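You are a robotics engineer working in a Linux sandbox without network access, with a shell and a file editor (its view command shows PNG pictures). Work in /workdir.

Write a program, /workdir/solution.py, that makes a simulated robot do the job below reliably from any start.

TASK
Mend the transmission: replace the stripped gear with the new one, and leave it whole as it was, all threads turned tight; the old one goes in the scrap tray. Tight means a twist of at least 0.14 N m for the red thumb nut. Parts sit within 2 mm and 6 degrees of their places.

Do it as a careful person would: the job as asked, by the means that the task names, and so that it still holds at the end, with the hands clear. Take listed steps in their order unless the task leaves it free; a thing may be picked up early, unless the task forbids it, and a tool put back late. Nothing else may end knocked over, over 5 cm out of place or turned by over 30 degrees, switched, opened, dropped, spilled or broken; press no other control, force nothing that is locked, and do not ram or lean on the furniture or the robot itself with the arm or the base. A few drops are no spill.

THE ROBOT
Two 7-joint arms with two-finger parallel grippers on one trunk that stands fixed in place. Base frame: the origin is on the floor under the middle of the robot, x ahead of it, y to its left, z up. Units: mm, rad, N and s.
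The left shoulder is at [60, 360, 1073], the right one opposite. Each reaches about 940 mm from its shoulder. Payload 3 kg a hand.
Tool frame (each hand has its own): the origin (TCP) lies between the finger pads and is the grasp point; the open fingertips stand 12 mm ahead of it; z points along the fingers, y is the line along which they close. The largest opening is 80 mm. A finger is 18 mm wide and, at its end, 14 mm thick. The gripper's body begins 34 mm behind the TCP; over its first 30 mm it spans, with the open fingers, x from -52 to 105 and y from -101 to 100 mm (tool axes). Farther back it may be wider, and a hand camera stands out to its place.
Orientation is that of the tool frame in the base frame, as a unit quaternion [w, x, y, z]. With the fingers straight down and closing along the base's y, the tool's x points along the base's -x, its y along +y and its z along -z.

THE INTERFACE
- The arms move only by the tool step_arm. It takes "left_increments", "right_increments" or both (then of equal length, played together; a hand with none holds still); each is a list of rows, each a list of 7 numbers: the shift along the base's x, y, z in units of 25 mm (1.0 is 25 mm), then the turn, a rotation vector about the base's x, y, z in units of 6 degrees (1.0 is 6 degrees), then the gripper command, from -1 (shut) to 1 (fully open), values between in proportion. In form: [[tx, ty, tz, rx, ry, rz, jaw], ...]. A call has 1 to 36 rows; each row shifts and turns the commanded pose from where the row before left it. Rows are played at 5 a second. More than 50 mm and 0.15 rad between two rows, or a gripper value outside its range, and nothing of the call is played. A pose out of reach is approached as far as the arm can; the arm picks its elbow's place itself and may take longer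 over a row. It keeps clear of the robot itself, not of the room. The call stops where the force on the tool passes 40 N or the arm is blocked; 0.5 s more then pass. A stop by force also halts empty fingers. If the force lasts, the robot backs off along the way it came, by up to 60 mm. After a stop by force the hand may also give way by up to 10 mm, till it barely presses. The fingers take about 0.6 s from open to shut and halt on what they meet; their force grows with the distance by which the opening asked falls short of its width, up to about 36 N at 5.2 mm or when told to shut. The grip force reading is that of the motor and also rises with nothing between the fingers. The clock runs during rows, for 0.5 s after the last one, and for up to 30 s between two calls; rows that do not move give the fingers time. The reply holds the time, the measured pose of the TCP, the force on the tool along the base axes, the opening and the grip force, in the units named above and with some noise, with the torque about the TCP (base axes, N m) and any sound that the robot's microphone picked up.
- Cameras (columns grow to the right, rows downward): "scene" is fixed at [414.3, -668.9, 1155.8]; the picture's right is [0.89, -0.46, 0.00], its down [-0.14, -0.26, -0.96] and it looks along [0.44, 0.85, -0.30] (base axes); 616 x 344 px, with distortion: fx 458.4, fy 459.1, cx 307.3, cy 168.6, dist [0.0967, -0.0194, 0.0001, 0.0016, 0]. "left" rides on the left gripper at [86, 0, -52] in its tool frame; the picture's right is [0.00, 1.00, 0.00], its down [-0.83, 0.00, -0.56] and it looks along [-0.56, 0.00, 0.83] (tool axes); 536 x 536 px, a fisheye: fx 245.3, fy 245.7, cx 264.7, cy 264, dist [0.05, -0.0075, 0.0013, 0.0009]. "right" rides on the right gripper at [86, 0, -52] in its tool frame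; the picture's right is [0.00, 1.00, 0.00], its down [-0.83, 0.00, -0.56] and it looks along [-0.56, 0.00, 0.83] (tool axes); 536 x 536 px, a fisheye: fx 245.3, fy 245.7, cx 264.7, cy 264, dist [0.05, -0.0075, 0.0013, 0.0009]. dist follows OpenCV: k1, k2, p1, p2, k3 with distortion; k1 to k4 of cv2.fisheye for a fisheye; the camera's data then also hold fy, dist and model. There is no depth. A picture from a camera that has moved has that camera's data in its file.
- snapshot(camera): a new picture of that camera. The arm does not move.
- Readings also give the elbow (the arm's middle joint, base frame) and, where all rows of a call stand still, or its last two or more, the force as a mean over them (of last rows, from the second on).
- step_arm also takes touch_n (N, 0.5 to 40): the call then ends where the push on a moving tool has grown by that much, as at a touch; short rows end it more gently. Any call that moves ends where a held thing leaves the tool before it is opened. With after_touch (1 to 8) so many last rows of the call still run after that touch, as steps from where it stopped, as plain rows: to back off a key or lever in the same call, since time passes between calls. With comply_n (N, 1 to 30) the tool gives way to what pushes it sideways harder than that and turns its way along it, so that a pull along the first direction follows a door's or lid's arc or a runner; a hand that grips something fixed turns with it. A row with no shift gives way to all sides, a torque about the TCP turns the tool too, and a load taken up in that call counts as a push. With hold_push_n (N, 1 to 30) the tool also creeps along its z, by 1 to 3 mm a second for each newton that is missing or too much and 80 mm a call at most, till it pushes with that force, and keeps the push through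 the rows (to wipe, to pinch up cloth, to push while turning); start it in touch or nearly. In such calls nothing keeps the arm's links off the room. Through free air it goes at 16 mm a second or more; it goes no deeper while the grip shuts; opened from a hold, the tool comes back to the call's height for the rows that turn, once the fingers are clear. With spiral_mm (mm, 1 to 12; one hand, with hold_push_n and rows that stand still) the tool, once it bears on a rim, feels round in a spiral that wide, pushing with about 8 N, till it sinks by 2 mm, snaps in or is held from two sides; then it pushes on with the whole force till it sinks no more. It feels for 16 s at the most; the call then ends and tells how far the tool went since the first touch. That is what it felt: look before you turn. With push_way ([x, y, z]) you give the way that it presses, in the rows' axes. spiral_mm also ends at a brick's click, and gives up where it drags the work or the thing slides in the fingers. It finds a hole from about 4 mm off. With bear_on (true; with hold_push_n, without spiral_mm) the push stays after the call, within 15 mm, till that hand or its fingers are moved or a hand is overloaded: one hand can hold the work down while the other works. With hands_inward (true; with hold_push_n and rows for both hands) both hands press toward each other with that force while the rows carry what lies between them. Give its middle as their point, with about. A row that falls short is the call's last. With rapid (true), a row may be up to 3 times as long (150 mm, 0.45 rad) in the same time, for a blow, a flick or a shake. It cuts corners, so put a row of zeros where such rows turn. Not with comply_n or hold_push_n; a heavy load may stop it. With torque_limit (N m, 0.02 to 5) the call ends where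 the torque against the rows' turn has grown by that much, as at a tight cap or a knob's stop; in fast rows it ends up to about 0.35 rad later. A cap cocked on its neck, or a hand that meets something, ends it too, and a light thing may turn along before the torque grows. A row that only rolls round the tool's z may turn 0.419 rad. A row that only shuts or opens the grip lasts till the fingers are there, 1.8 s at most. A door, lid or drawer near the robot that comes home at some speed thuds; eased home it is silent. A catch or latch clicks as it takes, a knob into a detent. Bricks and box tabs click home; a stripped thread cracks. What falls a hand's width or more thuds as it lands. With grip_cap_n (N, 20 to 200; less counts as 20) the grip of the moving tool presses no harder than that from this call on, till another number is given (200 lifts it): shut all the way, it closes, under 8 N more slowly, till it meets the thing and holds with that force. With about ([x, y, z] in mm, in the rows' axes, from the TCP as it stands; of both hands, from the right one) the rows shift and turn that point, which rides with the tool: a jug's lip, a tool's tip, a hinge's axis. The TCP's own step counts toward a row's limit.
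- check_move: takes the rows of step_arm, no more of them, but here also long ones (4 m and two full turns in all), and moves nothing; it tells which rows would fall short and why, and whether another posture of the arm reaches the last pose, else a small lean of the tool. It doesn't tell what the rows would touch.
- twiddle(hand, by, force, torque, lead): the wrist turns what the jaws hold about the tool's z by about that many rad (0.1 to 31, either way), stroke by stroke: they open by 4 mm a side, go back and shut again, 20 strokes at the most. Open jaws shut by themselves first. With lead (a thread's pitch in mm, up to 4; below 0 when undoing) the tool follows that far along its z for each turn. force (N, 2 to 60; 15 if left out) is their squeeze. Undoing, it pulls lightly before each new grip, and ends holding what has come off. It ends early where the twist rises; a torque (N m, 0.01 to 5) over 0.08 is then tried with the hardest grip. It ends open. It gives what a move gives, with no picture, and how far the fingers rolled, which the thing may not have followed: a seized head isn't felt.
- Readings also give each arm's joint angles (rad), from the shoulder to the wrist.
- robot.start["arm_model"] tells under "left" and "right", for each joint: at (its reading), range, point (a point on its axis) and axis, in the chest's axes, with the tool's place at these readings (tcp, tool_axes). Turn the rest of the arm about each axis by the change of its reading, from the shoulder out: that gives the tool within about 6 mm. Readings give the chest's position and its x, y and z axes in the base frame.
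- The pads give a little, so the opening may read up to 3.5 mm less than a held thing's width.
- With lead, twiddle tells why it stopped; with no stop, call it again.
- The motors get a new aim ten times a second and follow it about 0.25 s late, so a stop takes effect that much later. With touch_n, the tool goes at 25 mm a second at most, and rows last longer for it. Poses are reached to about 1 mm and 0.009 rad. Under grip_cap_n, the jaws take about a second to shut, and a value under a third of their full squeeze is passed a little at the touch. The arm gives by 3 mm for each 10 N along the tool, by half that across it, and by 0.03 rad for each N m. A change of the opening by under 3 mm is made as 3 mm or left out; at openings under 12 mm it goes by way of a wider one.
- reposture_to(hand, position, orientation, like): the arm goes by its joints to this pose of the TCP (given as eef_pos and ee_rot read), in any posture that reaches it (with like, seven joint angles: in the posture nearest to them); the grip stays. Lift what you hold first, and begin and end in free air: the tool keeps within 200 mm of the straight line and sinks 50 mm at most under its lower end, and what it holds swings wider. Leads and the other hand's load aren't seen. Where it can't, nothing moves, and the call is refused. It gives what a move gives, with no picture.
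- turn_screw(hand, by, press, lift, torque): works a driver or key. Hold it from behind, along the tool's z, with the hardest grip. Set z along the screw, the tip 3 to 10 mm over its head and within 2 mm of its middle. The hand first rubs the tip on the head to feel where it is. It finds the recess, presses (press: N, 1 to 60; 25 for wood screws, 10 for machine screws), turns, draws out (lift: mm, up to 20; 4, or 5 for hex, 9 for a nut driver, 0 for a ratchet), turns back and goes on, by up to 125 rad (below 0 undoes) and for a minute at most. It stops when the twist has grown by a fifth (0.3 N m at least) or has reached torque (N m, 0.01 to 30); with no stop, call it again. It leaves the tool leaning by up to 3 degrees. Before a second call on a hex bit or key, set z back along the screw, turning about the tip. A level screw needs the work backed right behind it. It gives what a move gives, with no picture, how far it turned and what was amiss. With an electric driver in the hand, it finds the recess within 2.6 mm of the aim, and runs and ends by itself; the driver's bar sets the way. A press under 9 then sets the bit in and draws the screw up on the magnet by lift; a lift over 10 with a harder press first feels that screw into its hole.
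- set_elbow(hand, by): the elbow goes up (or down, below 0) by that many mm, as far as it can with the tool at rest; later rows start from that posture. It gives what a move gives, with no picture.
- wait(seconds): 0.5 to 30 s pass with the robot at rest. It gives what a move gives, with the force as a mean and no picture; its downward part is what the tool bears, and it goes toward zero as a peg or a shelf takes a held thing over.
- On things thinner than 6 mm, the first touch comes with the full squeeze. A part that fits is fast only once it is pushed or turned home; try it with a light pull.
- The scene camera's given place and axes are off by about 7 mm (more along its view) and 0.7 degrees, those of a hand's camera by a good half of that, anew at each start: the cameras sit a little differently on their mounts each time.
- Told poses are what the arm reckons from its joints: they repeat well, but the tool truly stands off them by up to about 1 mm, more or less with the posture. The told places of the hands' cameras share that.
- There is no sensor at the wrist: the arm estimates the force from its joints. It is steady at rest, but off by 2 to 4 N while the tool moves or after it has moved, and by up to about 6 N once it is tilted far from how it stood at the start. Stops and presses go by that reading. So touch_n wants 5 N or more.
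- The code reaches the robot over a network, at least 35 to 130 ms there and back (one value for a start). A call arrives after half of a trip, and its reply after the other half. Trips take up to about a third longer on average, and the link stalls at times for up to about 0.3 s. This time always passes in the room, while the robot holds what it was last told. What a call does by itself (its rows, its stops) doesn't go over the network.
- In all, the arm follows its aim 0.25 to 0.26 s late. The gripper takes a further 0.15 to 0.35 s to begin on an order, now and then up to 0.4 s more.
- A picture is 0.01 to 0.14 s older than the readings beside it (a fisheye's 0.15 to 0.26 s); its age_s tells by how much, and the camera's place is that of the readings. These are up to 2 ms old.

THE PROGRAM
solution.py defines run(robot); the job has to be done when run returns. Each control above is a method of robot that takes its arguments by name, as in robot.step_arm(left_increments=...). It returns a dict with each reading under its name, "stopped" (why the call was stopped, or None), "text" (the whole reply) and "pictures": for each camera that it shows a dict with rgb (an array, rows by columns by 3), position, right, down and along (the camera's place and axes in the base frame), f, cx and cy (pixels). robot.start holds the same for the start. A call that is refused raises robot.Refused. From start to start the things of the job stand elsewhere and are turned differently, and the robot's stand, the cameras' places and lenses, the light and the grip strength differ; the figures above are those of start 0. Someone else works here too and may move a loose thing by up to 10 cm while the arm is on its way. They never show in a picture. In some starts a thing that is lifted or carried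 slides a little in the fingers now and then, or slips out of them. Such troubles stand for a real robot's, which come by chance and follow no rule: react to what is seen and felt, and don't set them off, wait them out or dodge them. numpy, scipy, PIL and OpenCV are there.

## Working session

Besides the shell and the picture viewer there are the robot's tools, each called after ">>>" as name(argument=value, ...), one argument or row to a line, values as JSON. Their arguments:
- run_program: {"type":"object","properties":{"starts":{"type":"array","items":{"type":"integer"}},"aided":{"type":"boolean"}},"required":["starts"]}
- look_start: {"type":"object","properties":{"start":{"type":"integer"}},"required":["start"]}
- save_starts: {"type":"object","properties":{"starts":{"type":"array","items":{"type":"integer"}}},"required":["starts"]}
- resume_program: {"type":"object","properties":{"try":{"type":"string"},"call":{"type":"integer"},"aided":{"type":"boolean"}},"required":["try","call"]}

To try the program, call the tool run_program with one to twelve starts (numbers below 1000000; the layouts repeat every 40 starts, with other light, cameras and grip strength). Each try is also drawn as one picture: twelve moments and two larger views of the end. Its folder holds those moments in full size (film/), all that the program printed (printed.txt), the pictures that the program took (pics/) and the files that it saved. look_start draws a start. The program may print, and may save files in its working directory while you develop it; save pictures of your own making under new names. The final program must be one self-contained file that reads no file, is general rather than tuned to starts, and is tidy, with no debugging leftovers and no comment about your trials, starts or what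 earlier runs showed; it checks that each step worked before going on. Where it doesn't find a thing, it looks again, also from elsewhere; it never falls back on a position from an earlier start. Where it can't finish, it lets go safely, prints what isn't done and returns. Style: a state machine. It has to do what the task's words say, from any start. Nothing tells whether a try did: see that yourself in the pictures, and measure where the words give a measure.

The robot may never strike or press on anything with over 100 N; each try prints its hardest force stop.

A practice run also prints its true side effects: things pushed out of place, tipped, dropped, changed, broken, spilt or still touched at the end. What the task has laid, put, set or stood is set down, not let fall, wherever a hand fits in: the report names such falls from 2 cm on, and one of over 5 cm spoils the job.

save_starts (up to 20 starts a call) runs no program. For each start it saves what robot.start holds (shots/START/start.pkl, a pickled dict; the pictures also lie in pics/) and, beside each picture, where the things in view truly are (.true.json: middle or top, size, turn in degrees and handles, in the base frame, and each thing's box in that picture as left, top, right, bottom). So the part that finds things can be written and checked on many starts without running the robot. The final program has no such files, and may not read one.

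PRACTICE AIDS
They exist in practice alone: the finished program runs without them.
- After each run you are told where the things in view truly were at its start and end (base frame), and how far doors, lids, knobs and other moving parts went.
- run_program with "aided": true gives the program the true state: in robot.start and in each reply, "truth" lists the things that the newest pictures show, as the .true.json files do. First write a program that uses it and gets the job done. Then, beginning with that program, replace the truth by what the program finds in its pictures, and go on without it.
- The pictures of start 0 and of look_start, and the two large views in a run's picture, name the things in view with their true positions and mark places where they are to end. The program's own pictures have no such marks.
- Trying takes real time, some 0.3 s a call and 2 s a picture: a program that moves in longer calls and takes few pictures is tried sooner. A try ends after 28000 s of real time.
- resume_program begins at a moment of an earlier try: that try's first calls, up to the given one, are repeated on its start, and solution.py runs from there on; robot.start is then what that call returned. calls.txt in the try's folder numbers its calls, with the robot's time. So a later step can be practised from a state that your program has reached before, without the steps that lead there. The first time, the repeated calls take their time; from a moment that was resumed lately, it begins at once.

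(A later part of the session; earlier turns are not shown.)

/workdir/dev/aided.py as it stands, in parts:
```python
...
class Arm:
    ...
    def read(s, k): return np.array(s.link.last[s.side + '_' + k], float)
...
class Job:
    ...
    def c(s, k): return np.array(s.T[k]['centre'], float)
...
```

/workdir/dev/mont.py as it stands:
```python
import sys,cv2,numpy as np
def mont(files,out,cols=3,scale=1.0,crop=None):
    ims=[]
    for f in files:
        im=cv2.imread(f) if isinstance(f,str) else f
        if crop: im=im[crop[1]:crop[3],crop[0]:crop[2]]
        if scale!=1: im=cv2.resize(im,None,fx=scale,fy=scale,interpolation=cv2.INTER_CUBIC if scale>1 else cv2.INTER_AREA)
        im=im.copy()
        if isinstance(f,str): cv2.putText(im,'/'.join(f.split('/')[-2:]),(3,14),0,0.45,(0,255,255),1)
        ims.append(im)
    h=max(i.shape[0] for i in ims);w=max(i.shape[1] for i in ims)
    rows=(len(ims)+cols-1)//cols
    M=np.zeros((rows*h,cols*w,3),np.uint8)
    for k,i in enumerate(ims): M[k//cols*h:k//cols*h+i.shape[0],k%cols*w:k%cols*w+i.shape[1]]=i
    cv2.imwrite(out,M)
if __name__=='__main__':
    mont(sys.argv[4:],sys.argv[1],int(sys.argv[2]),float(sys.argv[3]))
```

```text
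truly, at the start (base frame, mm): new gear middle [750.0, -280.0, 759.0], turned -90.0 degrees; pressure plate middle [735.0, -100.0, 828.0], turned -90.0 degrees; red thumb nut middle [735.0, -100.0, 841.0], turned -90.0 degrees; clear gear hood middle [735.0, -110.0, 828.0], turned -90.0 degrees; stripped gear middle [735.0, -100.0, 818.0], turned -90.0 degrees; spur scrap top [750.0, 95.0, 752.0], turned -90.0 degrees; scrap tray middle [750.0, 95.0, 760.0], turned -90.0 degrees; transmission middle [735.0, -98.0, 797.0], turned -90.0 degrees; repair board middle [740.0, -100.0, 753.0], turned -90.0 degrees
truly, at the end (base frame, mm): new gear middle [735.0, -101.0, 818.0], turned -90.0 degrees; pressure plate middle [735.0, -100.0, 828.0], turned -91.0 degrees; red thumb nut middle [735.0, -101.0, 841.0], turned 31.0 degrees; clear gear hood middle [662.0, -197.0, 774.0], turned -91.0 degrees; stripped gear middle [750.0, 94.0, 756.0], turned -179.0 degrees; spur scrap top [750.0, 95.0, 752.0], turned -90.0 degrees; transmission middle [735.0, -99.0, 797.0], turned -90.0 degrees; repair board middle [740.0, -100.0, 753.0], turned -90.0 degrees; scrap tray middle [750.0, 95.0, 760.0], turned -90.0 degrees; transmission leaflet middle [1085.0, -108.0, 873.0], turned -92.0 degrees
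 824.1] err [-0.   0.2  2.4] None False
  insert new short -0.6 err [-0.   0.2] [0.1 0.4 5.2] False
  mounted new [-3.49048129e-02 -3.04609687e-04  8.14000000e+02] 0.0 0 box [735.0, -98.0, 797.0] -89.0
  inhand grip plate [-0.3  0.4 16.2] dyaw -89.3 tilt 0 w 17.0 t 423.8 call 211
  inhand lift plate [ 0.4  0.2 16.6] dyaw -89.3 tilt 0 w 17.0 t 425.5 call 213
  inhand up plate [-0.4  0.4 16.3] dyaw -89.3 tilt 1 w 17.0 t 427.6 call 215
  inhand above plate [ 0.1  0.7 15.9] dyaw -89.9 tilt 0 w 17.0 t 429.7 call 217
  inhand entry plate [ 0.2 -0.3 15.9] dyaw -89.2 tilt 0 w 17.0 t 433.4 call 222
   MOVE right [735.1 -99.7 834.9] err [ 0.1 -0.2  3.6] None False
  insert plate short 0.6 err [ 0.1 -0.2] [-0.2 -1.3  6.9] False
   MOVE right [735.1 -99.9 895. ] err [-0.9  0.6 -4.1] None False
  mounted plate [-3.49048129e-02 -3.04609687e-04  8.22000000e+02] 0.0 0 box [735.0, -98.0, 797.0] -89.0
  inhand grip nut [ 0.   0.1 12. ] dyaw 88.9 tilt 0 w 21.3 t 455.8 call 243
  inhand lift nut [ 0.1  0.5 12.8] dyaw 88.9 tilt 0 w 21.3 t 457.6 call 245
  inhand up nut [-0.2  0.4 12. ] dyaw 88.9 tilt 1 w 21.3 t 459.7 call 247
  inhand above nut [ 0.5  0.4 11.7] dyaw 89.0 tilt 1 w 21.3 t 461.8 call 249
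  inhand entry nut [ 0.3  0.1 12.4] dyaw 89.0 tilt 1 w 21.3 t 465.9 call 254
  insert nut short 0.1 err [-0.  -0.2] [ 0.5 -0.6  2.2] True
  twiddle 17.453 None [ 736.1 -100.4  849.9] 34.6 531.1 [736.0, -100.0, 844.0] -100.0
  twiddle 15.533 None [ 735.4 -100.6  847. ] 34.6 592.3 [736.0, -101.0, 841.0] 91.0
  twiddle 5.166 the twist at the wrist rose to the torque asked for [ 735.  -100.8  847. ] 34.0 627.8 [735.0, -101.0, 841.0] 131.0
  tighten 0.24 0.3 0.06 121.0 -90.0 [ 735.4 -100.5  847. ]
  inhand grip hood [-0.2  0.6 45.3] dyaw -89.7 tilt 0 w 34.0 t 653.4 call 284
  inhand lift hood [-0.3  0.3 45.9] dyaw -89.8 tilt 0 w 34.0 t 655.1 call 286
  inhand up hood [-0.1  0.6 45.8] dyaw -89.8 tilt 0 w 34.0 t 657.0 call 288
   HEARD thud t 658.6 call 289
   MOVE right [ 735. -101.  909.] err [-54.3 -62.9  -2. ] stopped in row 4 (right hand): the held thing left the tool; the commanded pose is now the measured one False
  inhand above hood [ 18.3 -22.9 159. ] dyaw -90.5 tilt 0 w 18.4 t 658.6 call 290
TROUBLE lost hood 658.6
   new [735.0, -101.0, 818.0] -90.0 0
   plate [735.0, -100.0, 828.0] -91.0 0
   nut [735.0, -101.0, 841.0] 31.0 0
   hood [662.0, -197.0, 774.0] -91.0 0
   old [750.0, 94.0, 756.0] -179.0 0
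   tray [750.0, 95.0, 760.0] -90.0 0
   box [735.0, -99.0, 797.0] -90.0 0

start 13: the program ran to its end; ended at 716 s after 334 calls; force stops 7, the hardest at 46 N; side effects: none; picture: runs/021_start13/film.png
truly, at the start (base frame, mm): new gear middle [800.0, -330.0, 759.0], turned -90.0 degrees; pressure plate middle [785.0, -150.0, 828.0], turned -90.0 degrees; red thumb nut middle [785.0, -150.0, 841.0], turned -90.0 degrees; clear gear hood middle [785.0, -160.0, 828.0], turned -90.0 degrees; stripped gear middle [785.0, -150.0, 818.0], turned -90.0 degrees; spur scrap top [800.0, 45.0, 752.0], turned -90.0 degrees; scrap tray middle [800.0, 45.0, 760.0], turned -90.0 degrees; transmission middle [785.0, -148.0, 797.0], turned -90.0 degrees
truly, at the end (base frame, mm): new gear middle [785.0, -151.0, 818.0], turned -92.0 degrees; pressure plate middle [785.0, -151.0, 828.0], turned -93.0 degrees; red thumb nut middle [785.0, -151.0, 841.0], turned 13.0 degrees; clear gear hood middle [785.0, -161.0, 828.0], turned -91.0 degrees; stripped gear middle [801.0, 45.0, 756.0], turned 157.0 degrees; spur scrap top [800.0, 45.0, 752.0], turned -90.0 degrees; transmission middle [785.0, -149.0, 797.0], turned -91.0 degrees; repair board middle [790.0, -150.0, 753.0], turned -90.0 degrees; scrap tray middle [800.0, 45.0, 760.0], turned -90.0 degrees; transmission leaflet middle [1103.0, -231.0, 873.0], turned -81.0 degrees
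 plate [ 0.2  0.1 15.9] dyaw -89.9 tilt 0 w 17.0 t 428.1 call 223
  inhand entry plate [ 0.2  1.  16.5] dyaw -89.9 tilt 0 w 17.0 t 431.6 call 228
  insert plate short 0.2 err [ 0.  -0.3] [0.8 0.8 1.8] True
  mounted plate [  0.  -1. 822.] 1.0 0 box [785.0, -148.0, 797.0] -90.0
   MOVE left [ 470.  400. 1050.] err [  6.6 -19.8  -4.3] stopped in row 1 (left hand): the force on the tool passed its limit at 43 N (the readings are from after the stop); the commanded pose is now the measured one False
  inhand grip nut [ 0.4  0.4 13.2] dyaw 87.0 tilt 0 w 21.1 t 453.1 call 248
  inhand lift nut [ 0.6  1.  13.4] dyaw 87.0 tilt 0 w 21.1 t 454.7 call 250
  inhand up nut [ 0.4  0.6 13. ] dyaw 87.0 tilt 0 w 21.1 t 456.7 call 252
  inhand above nut [-0.1  0.6 13.7] dyaw 87.0 tilt 0 w 21.1 t 458.5 call 254
  inhand entry nut [-0.1  0.3 13.1] dyaw 87.0 tilt 0 w 21.1 t 462.2 call 259
  insert nut short -0.8 err [ 0.1 -0.4] [-1.9  0.7  1.1] True
  twiddle 17.453 None [ 784.7 -150.8  850.4] 34.3 527.0 [785.0, -150.0, 844.0] -104.0
  twiddle 15.533 None [ 784.6 -151.1  848.3] 34.3 590.8 [785.0, -150.0, 841.0] 85.0
  twiddle 6.475 the twist at the wrist rose to the torque asked for [ 785.1 -151.2  847.5] 34.0 639.2 [785.0, -151.0, 841.0] 125.0
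  tighten 0.15 0.19 0.04 120.0 -90.0 [ 784.7 -150.9  846.7]
  tighten 0.15 0.11 -0.04 110.0 -90.0 [ 785.2 -150.1  846.5]
  tighten 0.19 0.08 -0.11 104.0 -91.0 [ 784.4 -150.8  846.4]
  tighten 0.05 -0.01 -0.06 104.0 -91.0 [ 784.5 -150.9  844.9]
  tighten 0.25 0.18 -0.07 104.0 -91.0 [ 784.7 -150.9  844.9]
   MOVE left [ 470.  400. 1050.] err [  5.5 -19.6  -4. ] stopped in row 1 (left hand): the force on the tool passed its limit at 43 N (the readings are from after the stop); the commanded pose is now the measured one False
  inhand grip hood [-0.9  1.6 44.8] dyaw -90.0 tilt 0 w 34.0 t 696.0 call 317
  inhand lift hood [-0.8  0.6 45. ] dyaw -90.0 tilt 0 w 34.0 t 697.6 call 319
  inhand up hood [-0.9  0.6 44.9] dyaw -90.0 tilt 0 w 34.0 t 699.6 call 321
  inhand above hood [-0.6  1.3 44.9] dyaw -91.0 tilt 0 w 34.0 t 701.9 call 323
  inhand entry hood [-0.9  1.6 44.4] dyaw -90.9 tilt 0 w 34.0 t 704.6 call 325
  insert hood short 1.0 err [0.7 0.8] [1.9 0.8 0.7] True
   HEARD snap t 709.4 call 327
  push -1.6 [-10.5  -0.8  25.5]
  eased -1.6 [-2.8  1.8  5.4]
   MOVE right [ 784.4 -151.7  895. ] err [-0.2 -0.6 -3.9] None False
  mounted hood [ 2.09428877e-01 -1.82765812e-03  8.02000000e+02] 0.0 0 box [785.0, -149.0, 797.0] -91.0
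DONE 715.6 334

start 31: the program ran to its end; ended at 409 s after 198 calls; force stops 0; side effects: none; picture: runs/021_start31/film.png
truly, at the start (base frame, mm): new gear middle [750.0, -130.0, 759.0], turned -90.0 degrees; pressure plate middle [735.0, 50.0, 828.0], turned -90.0 degrees; red thumb nut middle [735.0, 50.0, 841.0], turned -90.0 degrees; clear gear hood middle [735.0, 40.0, 828.0], turned -90.0 degrees; stripped gear middle [735.0, 50.0, 818.0], turned -90.0 degrees; spur scrap top [750.0, 245.0, 752.0], turned -90.0 degrees; transmission middle [735.0, 52.0, 797.0], turned -90.0 degrees; repair board middle [740.0, 50.0, 753.0], turned -90.0 degrees; scrap tray middle [750.0, 245.0, 760.0], turned -90.0 degrees
truly, at the end (base frame, mm): new gear middle [735.0, 50.0, 818.0], turned -90.0 degrees; pressure plate middle [629.0, -35.0, 754.0], turned -73.0 degrees; red thumb nut middle [629.0, 25.0, 755.0], turned -104.0 degrees; clear gear hood middle [637.0, 155.0, 774.0], turned -90.0 degrees; stripped gear middle [750.0, 245.0, 756.0], turned -6.0 degrees; spur scrap top [750.0, 245.0, 752.0], turned -90.0 degrees; transmission middle [735.0, 52.0, 797.0], turned -90.0 degrees; repair board middle [740.0, 50.0, 753.0], turned -90.0 degrees; scrap tray middle [750.0, 245.0, 760.0], turned -90.0 degrees; transmission leaflet middle [1057.0, 69.0, 873.0], turned -101.0 degrees
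0.6 t 264.1 call 74
  set nut [-0.8 -0.2  1.7] True
  lies nut [629.0, 25.0, 755.0] -104.0 0
  inhand grip plate [ 0.2 -0.2 16.2] dyaw -89.8 tilt 0 w 17.0 t 281.4 call 93
  inhand lift plate [ 0.3 -0.1 15.3] dyaw -89.8 tilt 0 w 17.0 t 283.0 call 95
  inhand up plate [ 0.2 -0.  15.7] dyaw -89.8 tilt 0 w 17.0 t 284.0 call 97
  inhand carried plate [ 1.  -0.1 15.7] dyaw -89.9 tilt 0 w 17.0 t 286.2 call 99
  inhand low plate [ 0.5 -0.1 16.3] dyaw -89.9 tilt 0 w 17.0 t 288.2 call 101
  set plate [ 0.2  0.2 -0.8] True
  lies plate [629.0, -35.0, 754.0] -90.0 0
  inhand grip old [-0.   0.2 12.7] dyaw -0.3 tilt 0 w 53.3 t 308.1 call 119
  inhand lift old [-0.1 -0.  13. ] dyaw -0.3 tilt 0 w 53.3 t 309.7 call 121
  inhand up old [ 0.1 -0.6 12.7] dyaw -0.3 tilt 0 w 53.3 t 310.7 call 123
  inhand tray old [-0.1 -0.  13.8] dyaw -6.5 tilt 0 w 53.3 t 314.0 call 125
  inhand carried old [ 0.8 -0.3 13.4] dyaw -6.5 tilt 0 w 53.3 t 314.9 call 127
  inhand low old [ 0.3 -0.7 13. ] dyaw -5.9 tilt 0 w 53.3 t 316.9 call 129
  set old [ 1.9 -0.3  0.5] True
  lies old [750.0, 245.0, 756.0] -6.0 0
  tray [750.0, 245.0, 760.0] -90.0
   MOVE right [718.   39.7 910. ] err [ 0.3  1.  -2.2] None False
  inhand grip new [ 0.5 -0.  13.2] dyaw -179.9 tilt 1 w 53.3 t 364.4 call 158
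  inhand lift new [ 0.9  0.1 13.2] dyaw -179.8 tilt 1 w 53.3 t 366.1 call 160
  inhand up new [ 0.4 -0.3 13.6] dyaw -179.8 tilt 1 w 53.3 t 367.9 call 162
  inhand above new [-0.2  0.3 13.2] dyaw -179.8 tilt 1 w 53.3 t 370.5 call 164
  inhand entry new [ 0.6  1.  13. ] dyaw -179.9 tilt 1 w 53.3 t 374.9 call 169
  insert new short -0.2 err [-0.4 -0.3] [-1.3 -0.2 -0.2] True
  mounted new [  0.   0. 814.] 0.0 0 box [735.0, 52.0, 797.0] -90.0
   MOVE left [630. -35. 900.] err [-1.9  1.4  1.2] None False
  inhand grip plate [ 0.9  0.2 16.4] dyaw -89.9 tilt 0 w 17.0 t 400.0 call 189
  inhand lift plate [ 0.3 -0.4 15.4] dyaw -89.9 tilt 0 w 17.0 t 401.7 call 191
   HEARD thud t 403.8 call 192
   MOVE left [629.9 -35.2 880. ] err [ 0.1  0.9 -0.6] stopped in row 7 (left hand): the held thing left the tool; the commanded pose is now the measured one False
  inhand up plate [7.000e-01 1.000e-01 1.314e+02] dyaw -72.9 tilt 0 w 0.0 t 403.8 call 193
TROUBLE lost plate 403.8
   new [735.0, 50.0, 818.0] -90.0 0
   plate [629.0, -35.0, 754.0] -73.0 0
   nut [629.0, 25.0, 755.0] -104.0 0
   hood [637.0, 155.0, 774.0] -90.0 0
   old [750.0, 245.0, 756.0] -6.0 0
   box [735.0, 52.0, 797.0] -90.0 0
   tray [750.0, 245.0, 760.0] -90.0 0
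```

```bash
cd /workdir; for d in runs/021_*; do echo "== $d"; grep -E "MOVED|passed its limit|thud|blocked|TROUBLE|touch " $d/printed.txt | cut -c1-150 | head -8; done; python3 - <<'E'
import glob,re,numpy as np
for f in sorted(glob.glob('runs/02[01]_*/printed.txt')):
    prev=None
    for l in open(f):
        m=re.match(r'\s+inhand (\w+) (\w+) \[(.*?)\] dyaw (\S+) tilt (\S+) w (\S+) t (\S+)',l)
        if not m: continue
        d=np.array(m[3].split(),float);y=float(m[4])
        if m[1] not in('grip','off') and prev and prev[0]==m[2]:
            if np.linalg.norm(d-prev[1])>2.0 or abs((y-prev[2]+180)%360-180)>2.5 or abs(int(m[5])-prev[3])>2: print(f.split('/')[1],m[1],m[2],prev[1:],'->',d,y,m[5],'w',m[6],'t',m[7])
        prev=(m[2],d,y,int(m[5]))
E
```

```text
== runs/021_start10
  touch right [ 630.1 -160.7  760.6] [ 0.3 -0.1  0.7] stopped in row 10 (right hand)
   MOVED new [-4. -3.  0.] yaw -90.0 -90.0 tilt 0 at spiral_plate 440.0 call 235
   MOVED box [-4. -3.  0.] yaw -90.0 -91.0 tilt 0 at spiral_plate 440.0 call 235
== runs/021_start11
  touch right [ 629.8 -159.6  760.4] [-0.7  1.  -0.2] stopped in row 10 (right hand)
== runs/021_start12
  touch right [ 630.  -160.1  760. ] [1.4 0.2 1.9] stopped in row 10 (right hand)
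   HEARD thud t 658.6 call 289
TROUBLE lost hood 658.6
== runs/021_start13
   MOVE left [ 470.  400. 1050.] err [  8.9 -20.4   2.1] stopped in row 8 (left hand): the force on the tool passed its limit at 40 N (the readings ar
  touch right [ 680.7 -210.1  760.1] [-1.1 -0.5  1.4] stopped in row 10 (right hand)
   MOVE left [ 470.  400. 1050.] err [  6.1 -19.4   1.4] stopped in row 1 (left hand): the force on the tool passed its limit at 46 N (the readings ar
   MOVE left [ 470.  400. 1050.] err [  5.5 -19.    1.8] stopped in row 1 (left hand): the force on the tool passed its limit at 46 N (the readings ar
   MOVE left [ 470.  400. 1050.] err [  9.  -19.9  -4.3] stopped in row 13 (left hand): the force on the tool passed its limit at 44 N (the readings a
   MOVE left [ 470.  400. 1050.] err [  7.9 -20.2  -3.7] stopped in row 1 (left hand): the force on the tool passed its limit at 45 N (the readings ar
   MOVE left [ 470.  400. 1050.] err [  6.6 -19.8  -4.3] stopped in row 1 (left hand): the force on the tool passed its limit at 43 N (the readings ar
   MOVE left [ 470.  400. 1050.] err [  5.5 -19.6  -4. ] stopped in row 1 (left hand): the force on the tool passed its limit at 43 N (the readings ar
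== runs/021_start3
  touch left [679.6 110.1 760.7] [-0.7 -0.5  0.1] stopped in row 10 (left hand):
   MOVED box [-2.  3.  0.] yaw -90.0 -90.0 tilt 0 at spiral_new 435.2 call 205
== runs/021_start31
  touch left [631.1 110.  760.3] [ 0.9 -0.1  1.7] stopped in row 10 (left hand):
   HEARD thud t 403.8 call 192
TROUBLE lost plate 403.8
== runs/021_start4
  touch right [ 680.4 -110.1  760.3] [-0.6 -0.1  1.5] stopped in row 11 (right hand)
== runs/021_start5
  touch right [ 679.7 -109.1  760.2] [-0.8  1.3  2.2] stopped in row 10 (right hand)
== runs/021_start6
  touch right [ 680.1 -109.9  760.5] [ 0.5 -0.7  0.8] stopped in row 11 (right hand)
== runs/021_start7
   MOVE left [ 470.  400. 1050.] err [ 16.1 -20.7   2.7] stopped in row 8 (left hand): the force on the tool passed its limit at 40 N (the readings ar
  touch right [ 630.6 -209.2  760.1] [ 0.9 -0.4  1. ] stopped in row 10 (right hand)
   MOVE left [ 470.  400. 1050.] err [ 11.7 -20.    2.7] stopped in row 1 (left hand): the force on the tool passed its limit at 42 N (the readings ar
   MOVE left [ 470.  400. 1050.] err [  8.1 -19.3   1.6] stopped in row 1 (left hand): the force on the tool passed its limit at 46 N (the readings ar
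   MOVE left [ 470.  400. 1050.] err [  6.7 -19.    1.9] stopped in row 1 (left hand): the force on the tool passed its limit at 44 N (the readings ar
   MOVE left [ 470.  400. 1050.] err [  7.2 -18.6   3. ] stopped in row 1 (left hand): the force on the tool passed its limit at 46 N (the readings ar
   MOVE left [ 470.  400. 1050.] err [  6.6 -18.1   4. ] stopped in row 1 (left hand): the force on the tool passed its limit at 47 N (the readings ar
== runs/021_start8
  touch right [630.5 -59.8 759.9] [0.4 0.3 1. ] stopped in row 11 (right hand)
== runs/021_start9
  touch right [ 630.4 -110.   760.1] [-1.7  0.   0.1] stopped in row 10 (right hand)
   MOVED old [14. 51.  0.] yaw 179.0 179.0 tilt 0 at over_old 365.1 call 152
020_start1 up nut (array([ 1.5, -0.8, 16.3]), 82.8, 3) -> [ 1.  -0.8 16.1] 82.7 0 w 20.9 t 469.8
021_start12 above hood (array([-0.1,  0.6, 45.8]), -89.8, 0) -> [ 18.3 -22.9 159. ] -90.5 0 w 18.4 t 658.6
021_start13 tray old (array([ 0.4, -0.5, 12.5]), -179.1, 1) -> [-0.4 -0.2 14.1] -178.9 4 w 53.4 t 360.9
021_start3 carried new (array([ 0.8,  0.8, 14.2]), 179.7, 1) -> [ 2.4 -0.2 13. ] 179.9 1 w 53.4 t 377.4
021_start31 tray old (array([ 0.1, -0.6, 12.7]), -0.3, 0) -> [-0.1 -0.  13.8] -6.5 0 w 53.3 t 314.0
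021_start31 up plate (array([ 0.3, -0.4, 15.4]), -89.9, 0) -> [7.000e-01 1.000e-01 1.314e+02] -72.9 0 w 0.0 t 403.8
021_start6 above new (array([-0.1, -0.2, 12.4]), 179.8, 0) -> [-0.6 -0.  14.3] 174.9 1 w 53.3 t 411.1
021_start8 lift nut (array([-0.2,  0.6, 11.4]), 86.9, 0) -> [ 0.1  0.4 11.5] 57.9 1 w 21.2 t 460.5
```

View /workdir/runs/021_start7/film.png

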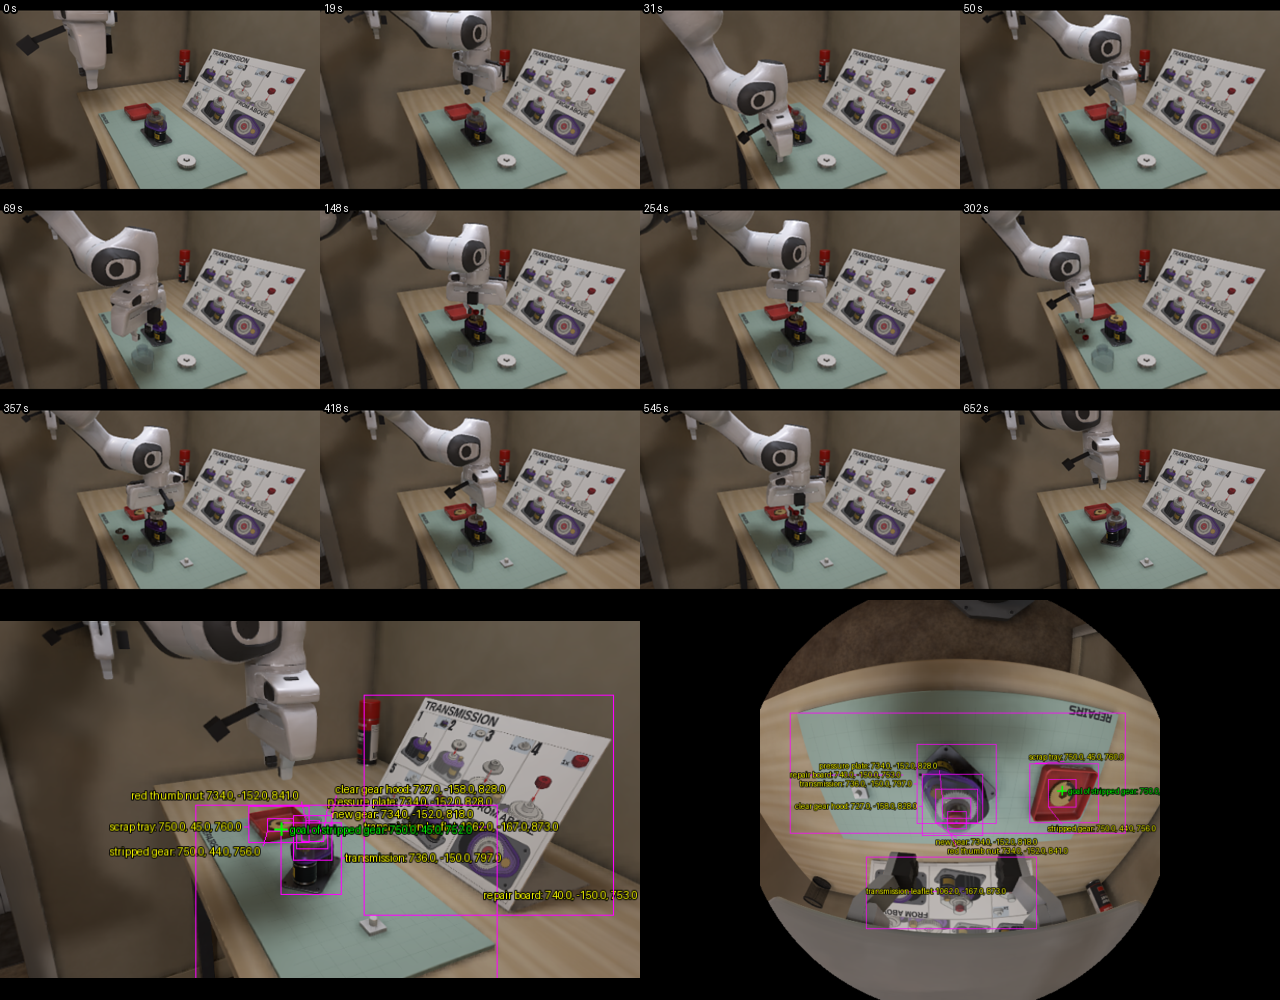

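```bash
cd /workdir; python3 - <<'E'
import sys;sys.path.insert(0,'dev')
from mont import mont
import glob
fs=[sorted(glob.glob(d+'/*_over_nut.png'))[0] for d in sorted(glob.glob('runs/021_*'))]
mont(fs,'m.png',4,0.75,(0,20,536,400))
E
ls runs/021_start9/*.png | xargs -n1 basename | sed 's/.png//' | tr '\n' ' '
```

```text
000_calA 001_cal0 002_cal1 003_cal2 004_cal3 005_cal4 006_touch 007_over_hood 008_near_hood 009_grip_hood 010_lift_hood 011_up_hood 012_carried_hood 013_low_hood 014_let_hood 015_left_hood 016_hoodview 017_hoodview 018_over_nut 019_near_nut 020_undoing 021_undoing 022_off_nut 023_lift_nut 024_up_nut 025_carried_nut 026_low_nut 027_let_nut 028_left_nut 029_over_plate 030_near_plate 031_grip_plate 032_lift_plate 033_up_plate 034_carried_plate 035_low_plate 036_let_plate 037_left_plate 038_over_old 039_near_old 040_grip_old 041_lift_old 042_up_old 043_carried_old 044_low_old 045_let_old 046_left_old 047_calA 048_cal0 049_cal1 050_cal2 051_cal3 052_cal4 053_over_old 054_over_old 055_near_old 056_grip_old 057_lift_old 058_up_old 059_tray_old 060_carried_old 061_low_old 062_let_old 063_left_old 064_over_new 065_near_new 066_grip_new 067_lift_new 068_up_new 069_above_new 070_entry_new 071_let_new 072_left_new 073_over_plate 074_near_plate 075_grip_plate 076_lift_plate 077_up_plate 078_above_plate 079_entry_plate 080_let_plate 081_left_plate 082_over_nut 083_near_nut 084_grip_nut 085_lift_nut 086_up_nut 087_above_nut 088_entry_nut 089_doing 090_doing 091_doing 092_left_nut 093_over_hood 094_near_hood 095_grip_hood 096_lift_hood 097_up_hood 098_above_hood 099_entry_hood 100_let_hood 101_left_hood 102_end film 
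```

View /workdir/m.png

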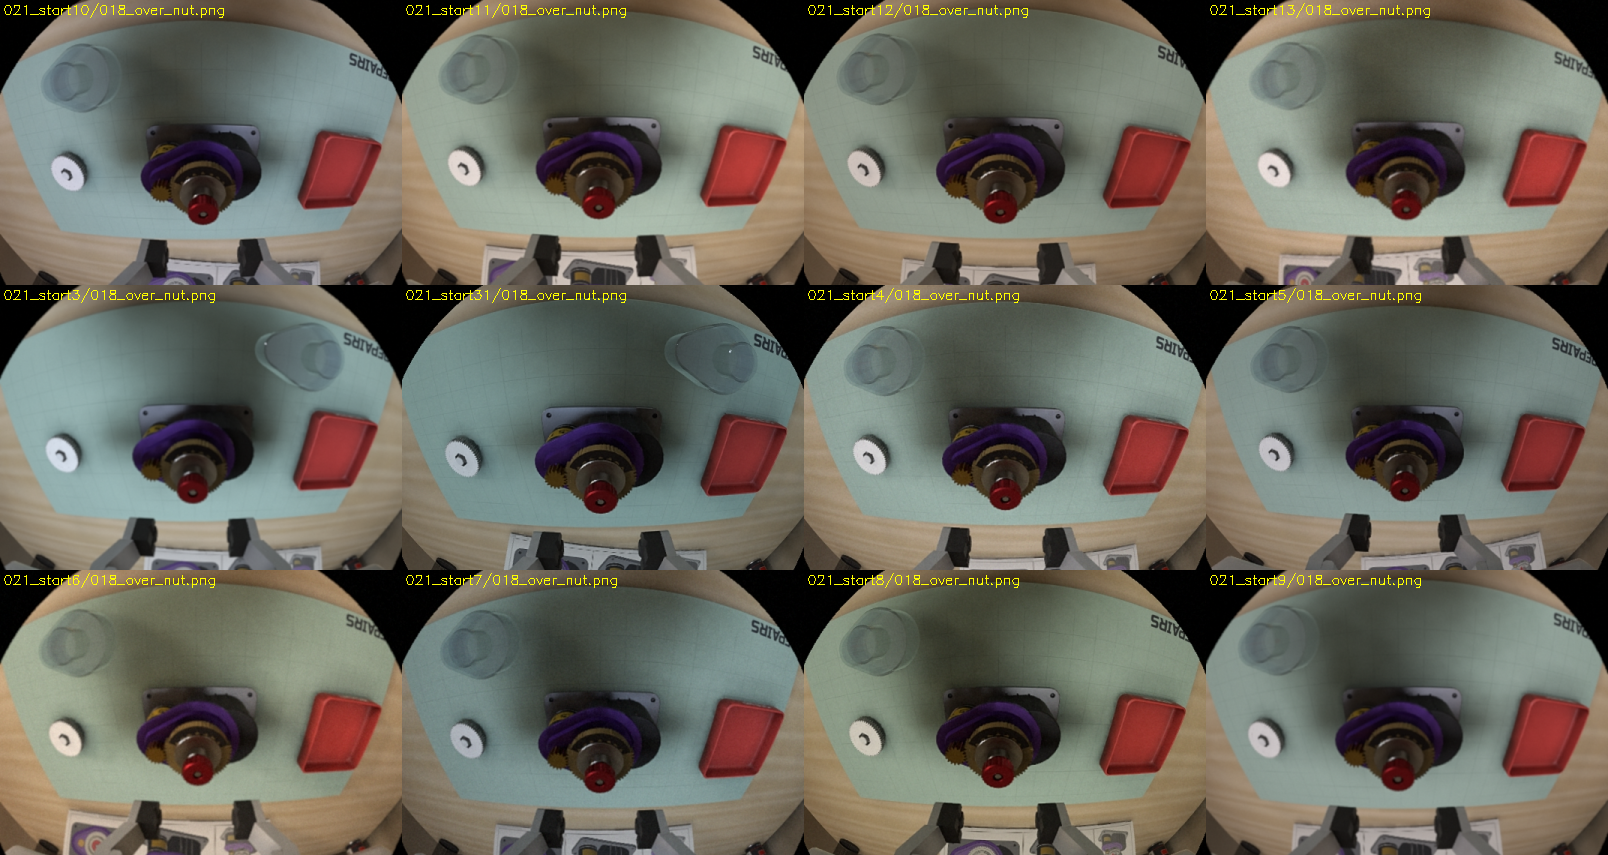

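```bash
cd /workdir; cat > dev/v0.py <<'E'
import numpy as np, cv2, pickle, glob
from scipy.spatial.transform import Rotation as Rot
from scipy.optimize import least_squares
from scipy.ndimage import gaussian_filter1d
UP=np.array([0.,0.,1.])
class View:
    def __init__(s,pic,fix=np.zeros(6)):
        s.rgb=np.asarray(pic['rgb'],np.float32)
        s.told=Rot.from_matrix(np.array([pic['right'],pic['down'],pic['along']],float).T).as_matrix(),np.array(pic['position'],float)
        s.f=np.array([pic['f'],pic['fy']]); s.c=np.array([pic['cx'],pic['cy']]); s.k=np.array(pic['dist'])
        s.correct(fix)
    def correct(s,fix):
        R,t=s.told; s.R=R@Rot.from_rotvec(np.radians(fix[3:6])).as_matrix(); s.t=t+R@fix[:3]; return s
    def project(s,P):
        X=(np.asarray(P,float)-s.t)@s.R; r=np.hypot(X[...,0],X[...,1])+1e-9; a=np.arctan2(r,X[...,2]); q=a*a
        d=a*(1+q*(s.k[0]+q*(s.k[1]+q*(s.k[2]+q*s.k[3]))))
        return X[...,:2]*(d/r)[...,None]*s.f+s.c
    def ray(s,px):
        m=(np.asarray(px,float)-s.c)/s.f; d=np.linalg.norm(m,axis=-1)+1e-9; a=d.copy()
        for _ in range(6):
            q=a*a; a=d/(1+q*(s.k[0]+q*(s.k[1]+q*(s.k[2]+q*s.k[3]))))
        return np.concatenate([m*(np.sin(a)/d)[...,None],np.cos(a)[...,None]],-1)@s.R.T
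    def at_height(s,px,z):
        r=s.ray(px); return s.t+r*((z-s.t[2])/r[...,2])[...,None]
    def sample(s,px,img=None):
        px=np.asarray(px,np.float32); return cv2.remap(s.rgb if img is None else img,px[...,0],px[...,1],cv2.INTER_LINEAR)
    def top(s,c,z,half,res,yaw=0):
        g=np.arange(-half,half+1e-6,res); X,Y=np.meshgrid(g,g,indexing='ij'); a=np.radians(yaw)
        P=np.stack([c[0]+np.cos(a)*X-np.sin(a)*Y,c[1]+np.sin(a)*X+np.cos(a)*Y,np.full_like(X,z)],-1)
        px=s.project(P).astype(np.float32)
        return cv2.remap(s.rgb,px[...,0],px[...,1],cv2.INTER_CUBIC)
def load(run):
    L=pickle.load(open(run+'/log.pkl','rb'))
    for e in L: e['file']=run+'/'+e['name']+'.png'; e['tag']=e['name'][4:]
    return L
def view(e,fix=np.zeros(6)):
    p=dict(e['pic']); p['rgb']=cv2.imread(e['file'])[:,:,::-1]; return View(p,fix)
RUNS=sorted(glob.glob('runs/02[01]_*'))
def show(img): return np.clip(img,0,255).astype(np.uint8)[:,:,::-1].copy()
E
cat > dev/t1.py <<'E'
import sys;sys.path.insert(0,'dev')
from v0 import *
from mont import mont
def rect(c,yaw,w,h,z,step=8):
    P=[];Nn=[]
    for n,half,other in(((1,0),w/2,h/2),((-1,0),w/2,h/2),((0,1),h/2,w/2),((0,-1),h/2,w/2)):
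        n=np.array(n,float);t=np.array([-n[1],n[0]])
        u=np.linspace(-1,1,40)*(other-8)
        P.append(n*half+u[:,None]*t);Nn.append(np.tile(n,(40,1)))
    a=np.radians(yaw);R=np.array([[np.cos(a),-np.sin(a)],[np.sin(a),np.cos(a)]])
    P=np.concatenate(P)@R.T+c;Nn=np.concatenate(Nn)@R.T
    return np.c_[P,np.full(len(P),z)],np.c_[Nn,np.zeros(len(P))]
def measure(v,P,Nn,L):
    p=v.project(P);T=np.cross(UP,Nn);t=v.project(P+T*.5)-p;t/=np.linalg.norm(t,axis=1)[:,None];n=np.c_[-t[:,1],t[:,0]]
    n*=np.sign(((v.project(P+Nn*.5)-p)*n).sum(1))[:,None]
    u=np.arange(-L-3,L+3.01,.5)
    prof=sum(v.sample(p[:,None]+u[None,:,None]*n[:,None]+k*t[:,None]) for k in(-2,-1,0,1,2))/5
    f=(prof[...,1]-prof[...,0])/(prof.mean((1,2))[:,None]+5)
    g=-gaussian_filter1d(f,2.0,axis=1,order=1)*2
    g[:,:6]=0;g[:,-6:]=0
    i=np.clip(g.argmax(1),1,len(u)-2);r=np.arange(len(P));a,b,c=g[r,i-1],g[r,i],g[r,i+1]
    d=u[i]+.5*.5*(a-c)/np.minimum(a-2*b+c,-1e-9)
    ok=(b>.03)&(np.linalg.norm(p-v.c,axis=1)<270)&(p[:,1]<430)&(p>6).all(1)&(p<530).all(1)&(i>6)&(i<len(u)-7)
    ok&=(f[r,np.maximum(i-6,0)]>0)&(f[r,np.minimum(i+6,len(u)-1)]<0)
    return p+d[:,None]*n,n,ok,b
out={}
for run in RUNS:
    L=load(run);out[run]={}
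    for side in('left','right'):
        es=[e for e in L if e['side']==side and e['tag'].startswith('cal')]
        if not es: continue
        vs=[view(e) for e in es];N=np.array(L[0]['T']['box']['centre'][:2])+(5,-2)
        x=np.r_[np.zeros(6),N,0,300,560]
        for Ls in(14,5,3):
            M=[measure(v.correct(x[:6]),*rect(x[6:8],*x[8:11],748),Ls) for v in vs]
            def res(x):
                P=rect(x[6:8],*x[8:11],748)[0]
                return np.concatenate([((v.correct(x[:6]).project(P)-q)*n).sum(1)[ok] for v,(q,n,ok,b) in zip(vs,M)]+[x[:3]/8,x[3:6]/1.])
            s=least_squares(res,x,loss='cauchy',f_scale=.5);x=s.x
        r=res(x);out[run][side]=x[:6]
        k=np.cumsum([0]+[m[2].sum() for m in M])
        print(run[5:],side[0],np.round(x[:6],2),np.round(x[6:8]-N,2),np.round(x[8:],2),len(r),np.round([np.median(np.abs(r[a:b]))*1.48 for a,b in zip(k,k[1:])],2))
pickle.dump(out,open('dev/fix0.pkl','wb'))
E
python3 dev/t1.py
```

```text
020_start0 l [15.32  1.33 -4.54 -0.35 -4.74  7.44] [-1.91 -1.5 ] [ -8.96 299.13 559.26] 668 [0.16 0.46 0.26 0.26 0.35 0.26]
020_start0 r [ 0.94  1.37  1.02 -0.15  0.22 -0.24] [1.7  1.08] [-2.0000e-01  3.0385e+02  5.6731e+02] 668 [0.32 0.41 0.25 0.25 0.27 0.54]
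020_start1 l [-1.06 -1.1   3.18  0.34 -0.35 -0.03] [0.85 1.98] [-1.7000e-01  3.0086e+02  5.6098e+02] 634 [0.12 0.4  0.22 0.16 0.42 0.24]
020_start1 r [ 0.41  1.26  4.39  0.18 -0.21  0.57] [-0.7   0.32] [ -0.71 298.89 559.06] 647 [0.57 0.12 0.23 0.27 0.26 0.44]
021_start10 l [ -2.91   1.94 -11.36  -0.88  -0.45   0.13] [ 0.07 -0.1 ] [ -0.69 313.1  585.19] 662 [1.35 0.48 0.32 0.28 0.26 0.27]
021_start10 r [-3.29 -1.63 -5.86  0.03  0.38 -0.08] [1.03 1.52] [9.0000e-02 2.9922e+02 5.5909e+02] 685 [0.77 0.3  0.29 0.16 0.22 0.35]
021_start11 l [ 31.2    6.72   6.94   0.39 -13.31  19.27] [-14.47 -16.72] [-23.56 304.74 569.31] 663 [0.45 0.21 0.31 0.22 0.27 0.15]
021_start11 r [-31.72   7.97   3.28   0.18  13.23 -19.82] [-0.12  2.11] [ 23.91 300.65 561.82] 653 [0.22 0.24 0.23 0.47 0.13 0.18]
021_start12 l [-0.4   4.97 -2.78 -0.14  0.31  0.02] [ 0.85 -1.58] [2.5000e-01 3.0239e+02 5.6584e+02] 654 [0.39 0.34 0.24 0.44 0.23 0.45]
021_start12 r [ 2.07 -0.03  1.51 -0.08  0.03 -0.14] [-0.87 -0.04] [-3.0000e-02  3.0252e+02  5.6597e+02] 647 [0.36 0.2  0.24 0.19 0.09 0.44]
021_start13 l [ 5.37  1.05 -5.13 -0.37  0.18 -1.32] [2.06 0.8 ] [  1.07 304.54 569.03] 637 [0.32 0.26 0.14 0.19 0.26 0.27]
021_start13 r [ -0.9    0.79 -13.27  -0.08  -0.25  -0.2 ] [-0.03 -0.57] [2.9000e-01 3.0568e+02 5.7123e+02] 661 [0.34 0.22 0.25 0.26 0.19 0.53]
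021_start3 l [ 3.47  2.18 -5.79 -0.17  0.33 -0.05] [0.65 0.43] [3.6000e-01 3.0011e+02 5.6148e+02] 666 [0.18 0.39 0.43 0.3  0.44 0.32]
021_start3 r [ 2.77  0.38 -5.9   0.05  0.14  0.02] [ 0.62 -2.06] [8.0000e-02 3.0163e+02 5.6294e+02] 676 [0.4  0.44 0.2  0.28 0.27 0.35]
021_start31 l [26.71  2.75 -1.38  0.23 -9.44 14.51] [ 0.45 -0.14] [-17.07 308.96 577.61] 655 [0.9  1.13 0.2  0.25 0.29 0.23]
021_start31 r [-0.37 -1.28  0.64  0.1   0.22  0.01] [1.22 0.44] [-1.3000e-01  3.0285e+02  5.6676e+02] 656 [0.19 0.47 0.32 0.2  0.24 0.16]
021_start4 l [ 1.4  -3.37  1.1   0.1   0.02  0.07] [-1.03 -1.72] [-2.1000e-01  2.9963e+02  5.6096e+02] 680 [0.28 0.24 0.36 0.16 0.26 0.26]
021_start4 r [-1.8  -2.95  1.18 -0.07 -0.38 -0.29] [-0.41  0.66] [-8.0000e-02  2.9603e+02  5.5389e+02] 672 [0.49 0.33 0.16 0.25 0.14 0.3 ]
021_start5 l [ 0.19  0.04 -3.42 -0.01  0.02 -0.89] [ 1.53 -0.65] [  1.09 303.04 566.75] 677 [0.47 0.17 0.21 0.28 0.21 0.23]
021_start5 r [ 0.04  2.55 -6.77  0.02  0.09 -0.64] [-1.    0.94] [4.3000e-01 2.9463e+02 5.5121e+02] 691 [0.56 0.19 0.22 0.35 0.2  0.34]
021_start6 l [-2.12 -1.77  1.85  0.34 -0.02 -0.07] [-0.11  1.07] [5.0000e-02 2.9754e+02 5.5660e+02] 673 [0.11 0.21 0.1  0.1  0.31 0.18]
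021_start6 r [ 1.48  3.56 -6.92 -0.3   0.01 -0.  ] [0.26 0.5 ] [  0.7  301.51 563.96] 663 [0.52 0.25 0.34 0.3  0.21 0.24]
021_start7 r [ 1.58 -1.1  -5.98 -0.17 -0.48 -0.02] [0.25 0.61] [-5.0000e-01  3.0156e+02  5.6411e+02] 684 [0.36 0.15 0.16 0.27 0.18 0.38]
021_start8 l [-2.35 -1.38 -0.44 -0.02  0.03 -0.42] [0.56 1.05] [  0.92 293.46 548.98] 642 [0.26 0.22 0.17 0.17 0.16 0.25]
021_start8 r [ 1.33  3.58 -4.42 -0.14  0.14 -0.07] [-0.34 -0.71] [ -0.   302.24 564.88] 658 [0.35 0.51 0.15 0.26 0.32 0.52]
021_start9 l [-0.26  1.3   2.41 -0.1   0.28  0.21] [-1.06 -1.4 ] [7.0000e-02 2.9862e+02 5.5852e+02] 630 [0.17 0.21 0.26 0.18 0.45 0.52]
021_start9 r [ 4.48  3.11  1.71 -0.02  0.19 -0.03] [ 0.31 -0.67] [8.0000e-02 3.0119e+02 5.6327e+02] 650 [0.55 0.19 0.21 0.33 0.13 0.31]
```

```bash
cd /workdir; python3 - <<'E'
s=open('dev/t1.py').read()
open('dev/v1.py','w').write(s[:s.index('out={}')])
E
cat > dev/t2.py <<'E'
import sys;sys.path.insert(0,'dev')
from v1 import *
np.set_printoptions(suppress=True,linewidth=200)
for run in RUNS[2:8]:
    L=load(run)
    for side in('right',):
        es=[e for e in L if e['side']==side and e['tag'].startswith('cal')]
        N=np.array(L[0]['T']['box']['centre'][:2])+(5,-2)
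        for e in es:
            v=view(e);x=np.zeros(6)
            P,Nn=rect(N,0,300,560,748)
            for Ls in(14,5,3):
                q,n,ok,b=measure(v.correct(x),P,Nn,Ls)
                res=lambda x:((v.correct(x).project(P)-q)*n).sum(1)[ok]
                x=least_squares(res,x,loss='cauchy',f_scale=.5).x
            r=res(x)
            print(run[5:],e['tag'],round(e['yaw']),np.round(x,2),np.round(v.t-v.told[1],2),ok.sum(),round(np.median(np.abs(r))*1.48,2),e['pic']['age_s'])
E
python3 dev/t2.py
```

```text
021_start10 calA 0 [-2.77 -2.99 -7.84  0.11  0.07  0.01] [-6.87 -2.78  4.8 ] 159 0.14 0.228
021_start10 cal0 -70 [-3.94 -3.58 -6.8  -0.23  0.34 -0.05] [-6.02  5.04  3.62] 96 0.06 0.23
021_start10 cal1 21 [-1.95 -3.03 -7.13 -0.11  0.16 -0.09] [-5.38 -4.12  4.22] 108 0.09 0.213
021_start10 cal2 111 [-2.66 -1.88 -6.65  0.07  0.47 -0.01] [ 4.43 -3.98  4.39] 84 0.08 0.205
021_start10 cal3 202 [-3.41 -2.35 -5.97 -0.33  0.41  0.06] [3.6  5.16 3.64] 114 0.09 0.218
021_start10 cal4 0 [-2.62 -3.36 -7.07 -0.19  0.07  0.09] [-6.77 -2.59  3.93] 119 0.15 0.226
021_start11 calA 0 [ 3.27  2.48  0.23  0.36 -0.21 -0.02] [2.18 3.27 1.19] 147 0.09 0.207
021_start11 cal0 -70 [ 2.35  2.68 -0.09  0.24 -0.19  0.05] [ 2.95 -1.21  1.58] 93 0.07 0.204
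021_start11 cal1 21 [ 2.99  2.02  0.53  0.08 -0.15 -0.09] [0.79 3.49 0.7 ] 104 0.08 0.193
021_start11 cal2 112 [ 2.03  2.75  0.65  0.19 -0.02 -0.14] [-2.86  1.71  1.  ] 78 0.1 0.214
021_start11 cal3 202 [ 2.72  2.72  0.57  0.16 -0.19 -0.11] [-1.36 -3.48  1.07] 111 0.09 0.202
021_start11 cal4 0 [ 2.41  2.33  0.34  0.11 -0.21  0.12] [2.13 2.4  1.02] 114 0.16 0.192
021_start12 calA 0 [ 3.77 -1.09  4.46 -0.14 -0.17 -0.22] [ 1.59  3.76 -4.31] 145 0.13 0.228
021_start12 cal0 -70 [ 3.07 -1.85  2.61 -0.2   0.05 -0.02] [ 2.84  1.13 -3.21] 94 0.08 0.231
021_start12 cal1 21 [ 3.21 -1.01  3.97 -0.36 -0.02 -0.3 ] [ 0.17  3.51 -3.84] 101 0.08 0.223
021_start12 cal2 112 [ 1.15 -0.5   3.48 -0.04  0.08 -0.3 ] [-1.63  1.03 -3.16] 79 0.09 0.217
021_start12 cal3 202 [ 2.07 -1.92  3.11 -0.19  0.07 -0.18] [ 0.63 -1.99 -3.65] 109 0.1 0.209
021_start12 cal4 0 [ 3.33 -0.86  4.01 -0.37 -0.07 -0.08] [ 1.5   3.34 -3.81] 112 0.16 0.204
021_start13 calA 0 [-0.17 -1.49 -7.62 -0.05 -0.43  0.13] [-5.49 -0.16  5.48] 145 0.13 0.162
021_start13 cal0 -74 [-1.39 -1.4  -9.45 -0.16 -0.19  0.21] [-3.06  5.87  7.03] 90 0.13 0.165
021_start13 cal1 16 [-0.42 -1.57 -8.54 -0.36 -0.37  0.02] [-5.77 -2.04  6.18] 112 0.14 0.189
021_start13 cal2 106 [-0.96 -0.08 -8.18 -0.15 -0.37 -0.11] [ 2.28 -4.19  6.71] 76 0.11 0.169
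021_start13 cal3 197 [-1.11 -0.74 -8.62 -0.11 -0.37  0.02] [4.92 2.67 6.69] 115 0.14 0.162
021_start13 cal4 0 [-0.27 -1.09 -9.44 -0.39 -0.37  0.19] [-6.16 -0.27  7.24] 115 0.18 0.168
021_start3 calA 0 [ 3.8  -0.79 -5.09  0.12  0.16  0.23] [-3.51  3.82  3.75] 145 0.12 0.245
021_start3 cal0 -61 [ 3.19 -0.98 -5.84  0.11  0.19  0.37] [0.82 5.1  4.3 ] 96 0.11 0.233
021_start3 cal1 29 [ 2.84 -0.4  -4.39 -0.09  0.31  0.14] [-3.83  1.09  3.41] 121 0.09 0.246
021_start3 cal2 120 [ 2.1  -0.16 -4.64 -0.15  0.24  0.01] [-0.46 -3.43  3.73] 86 0.11 0.235
021_start3 cal3 210 [ 1.04 -1.39 -5.57 -0.09  0.02 -0.06] [4.18 1.28 3.86] 90 0.08 0.225
021_start3 cal4 0 [ 3.89 -0.6  -4.68 -0.09  0.11  0.39] [-3.18  3.88  3.5 ] 128 0.1 0.236
021_start31 calA 0 [ 0.68 -3.58  3.12  0.07  0.14 -0.15] [-1.19  0.69 -4.59] 158 0.17 0.233
021_start31 cal0 -59 [-0.37 -2.97  1.27  0.    0.24 -0.11] [-1.22  1.32 -2.71] 96 0.08 0.24
021_start31 cal1 31 [ 0.67 -2.38  3.06  0.17  0.24 -0.18] [-0.56  0.45 -3.87] 104 0.09 0.24
021_start31 cal2 121 [-0.69 -1.26  3.06  0.15  0.48 -0.13] [ 0.23  0.94 -3.24] 83 0.09 0.237
021_start31 cal3 213 [-1.72 -2.7   2.65 -0.17  0.33 -0.18] [-0.32  1.85 -3.71] 94 0.08 0.233
021_start31 cal4 0 [ 1.09 -2.93  2.56  0.04  0.04  0.01] [-1.    1.11 -3.75] 124 0.15 0.215
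```

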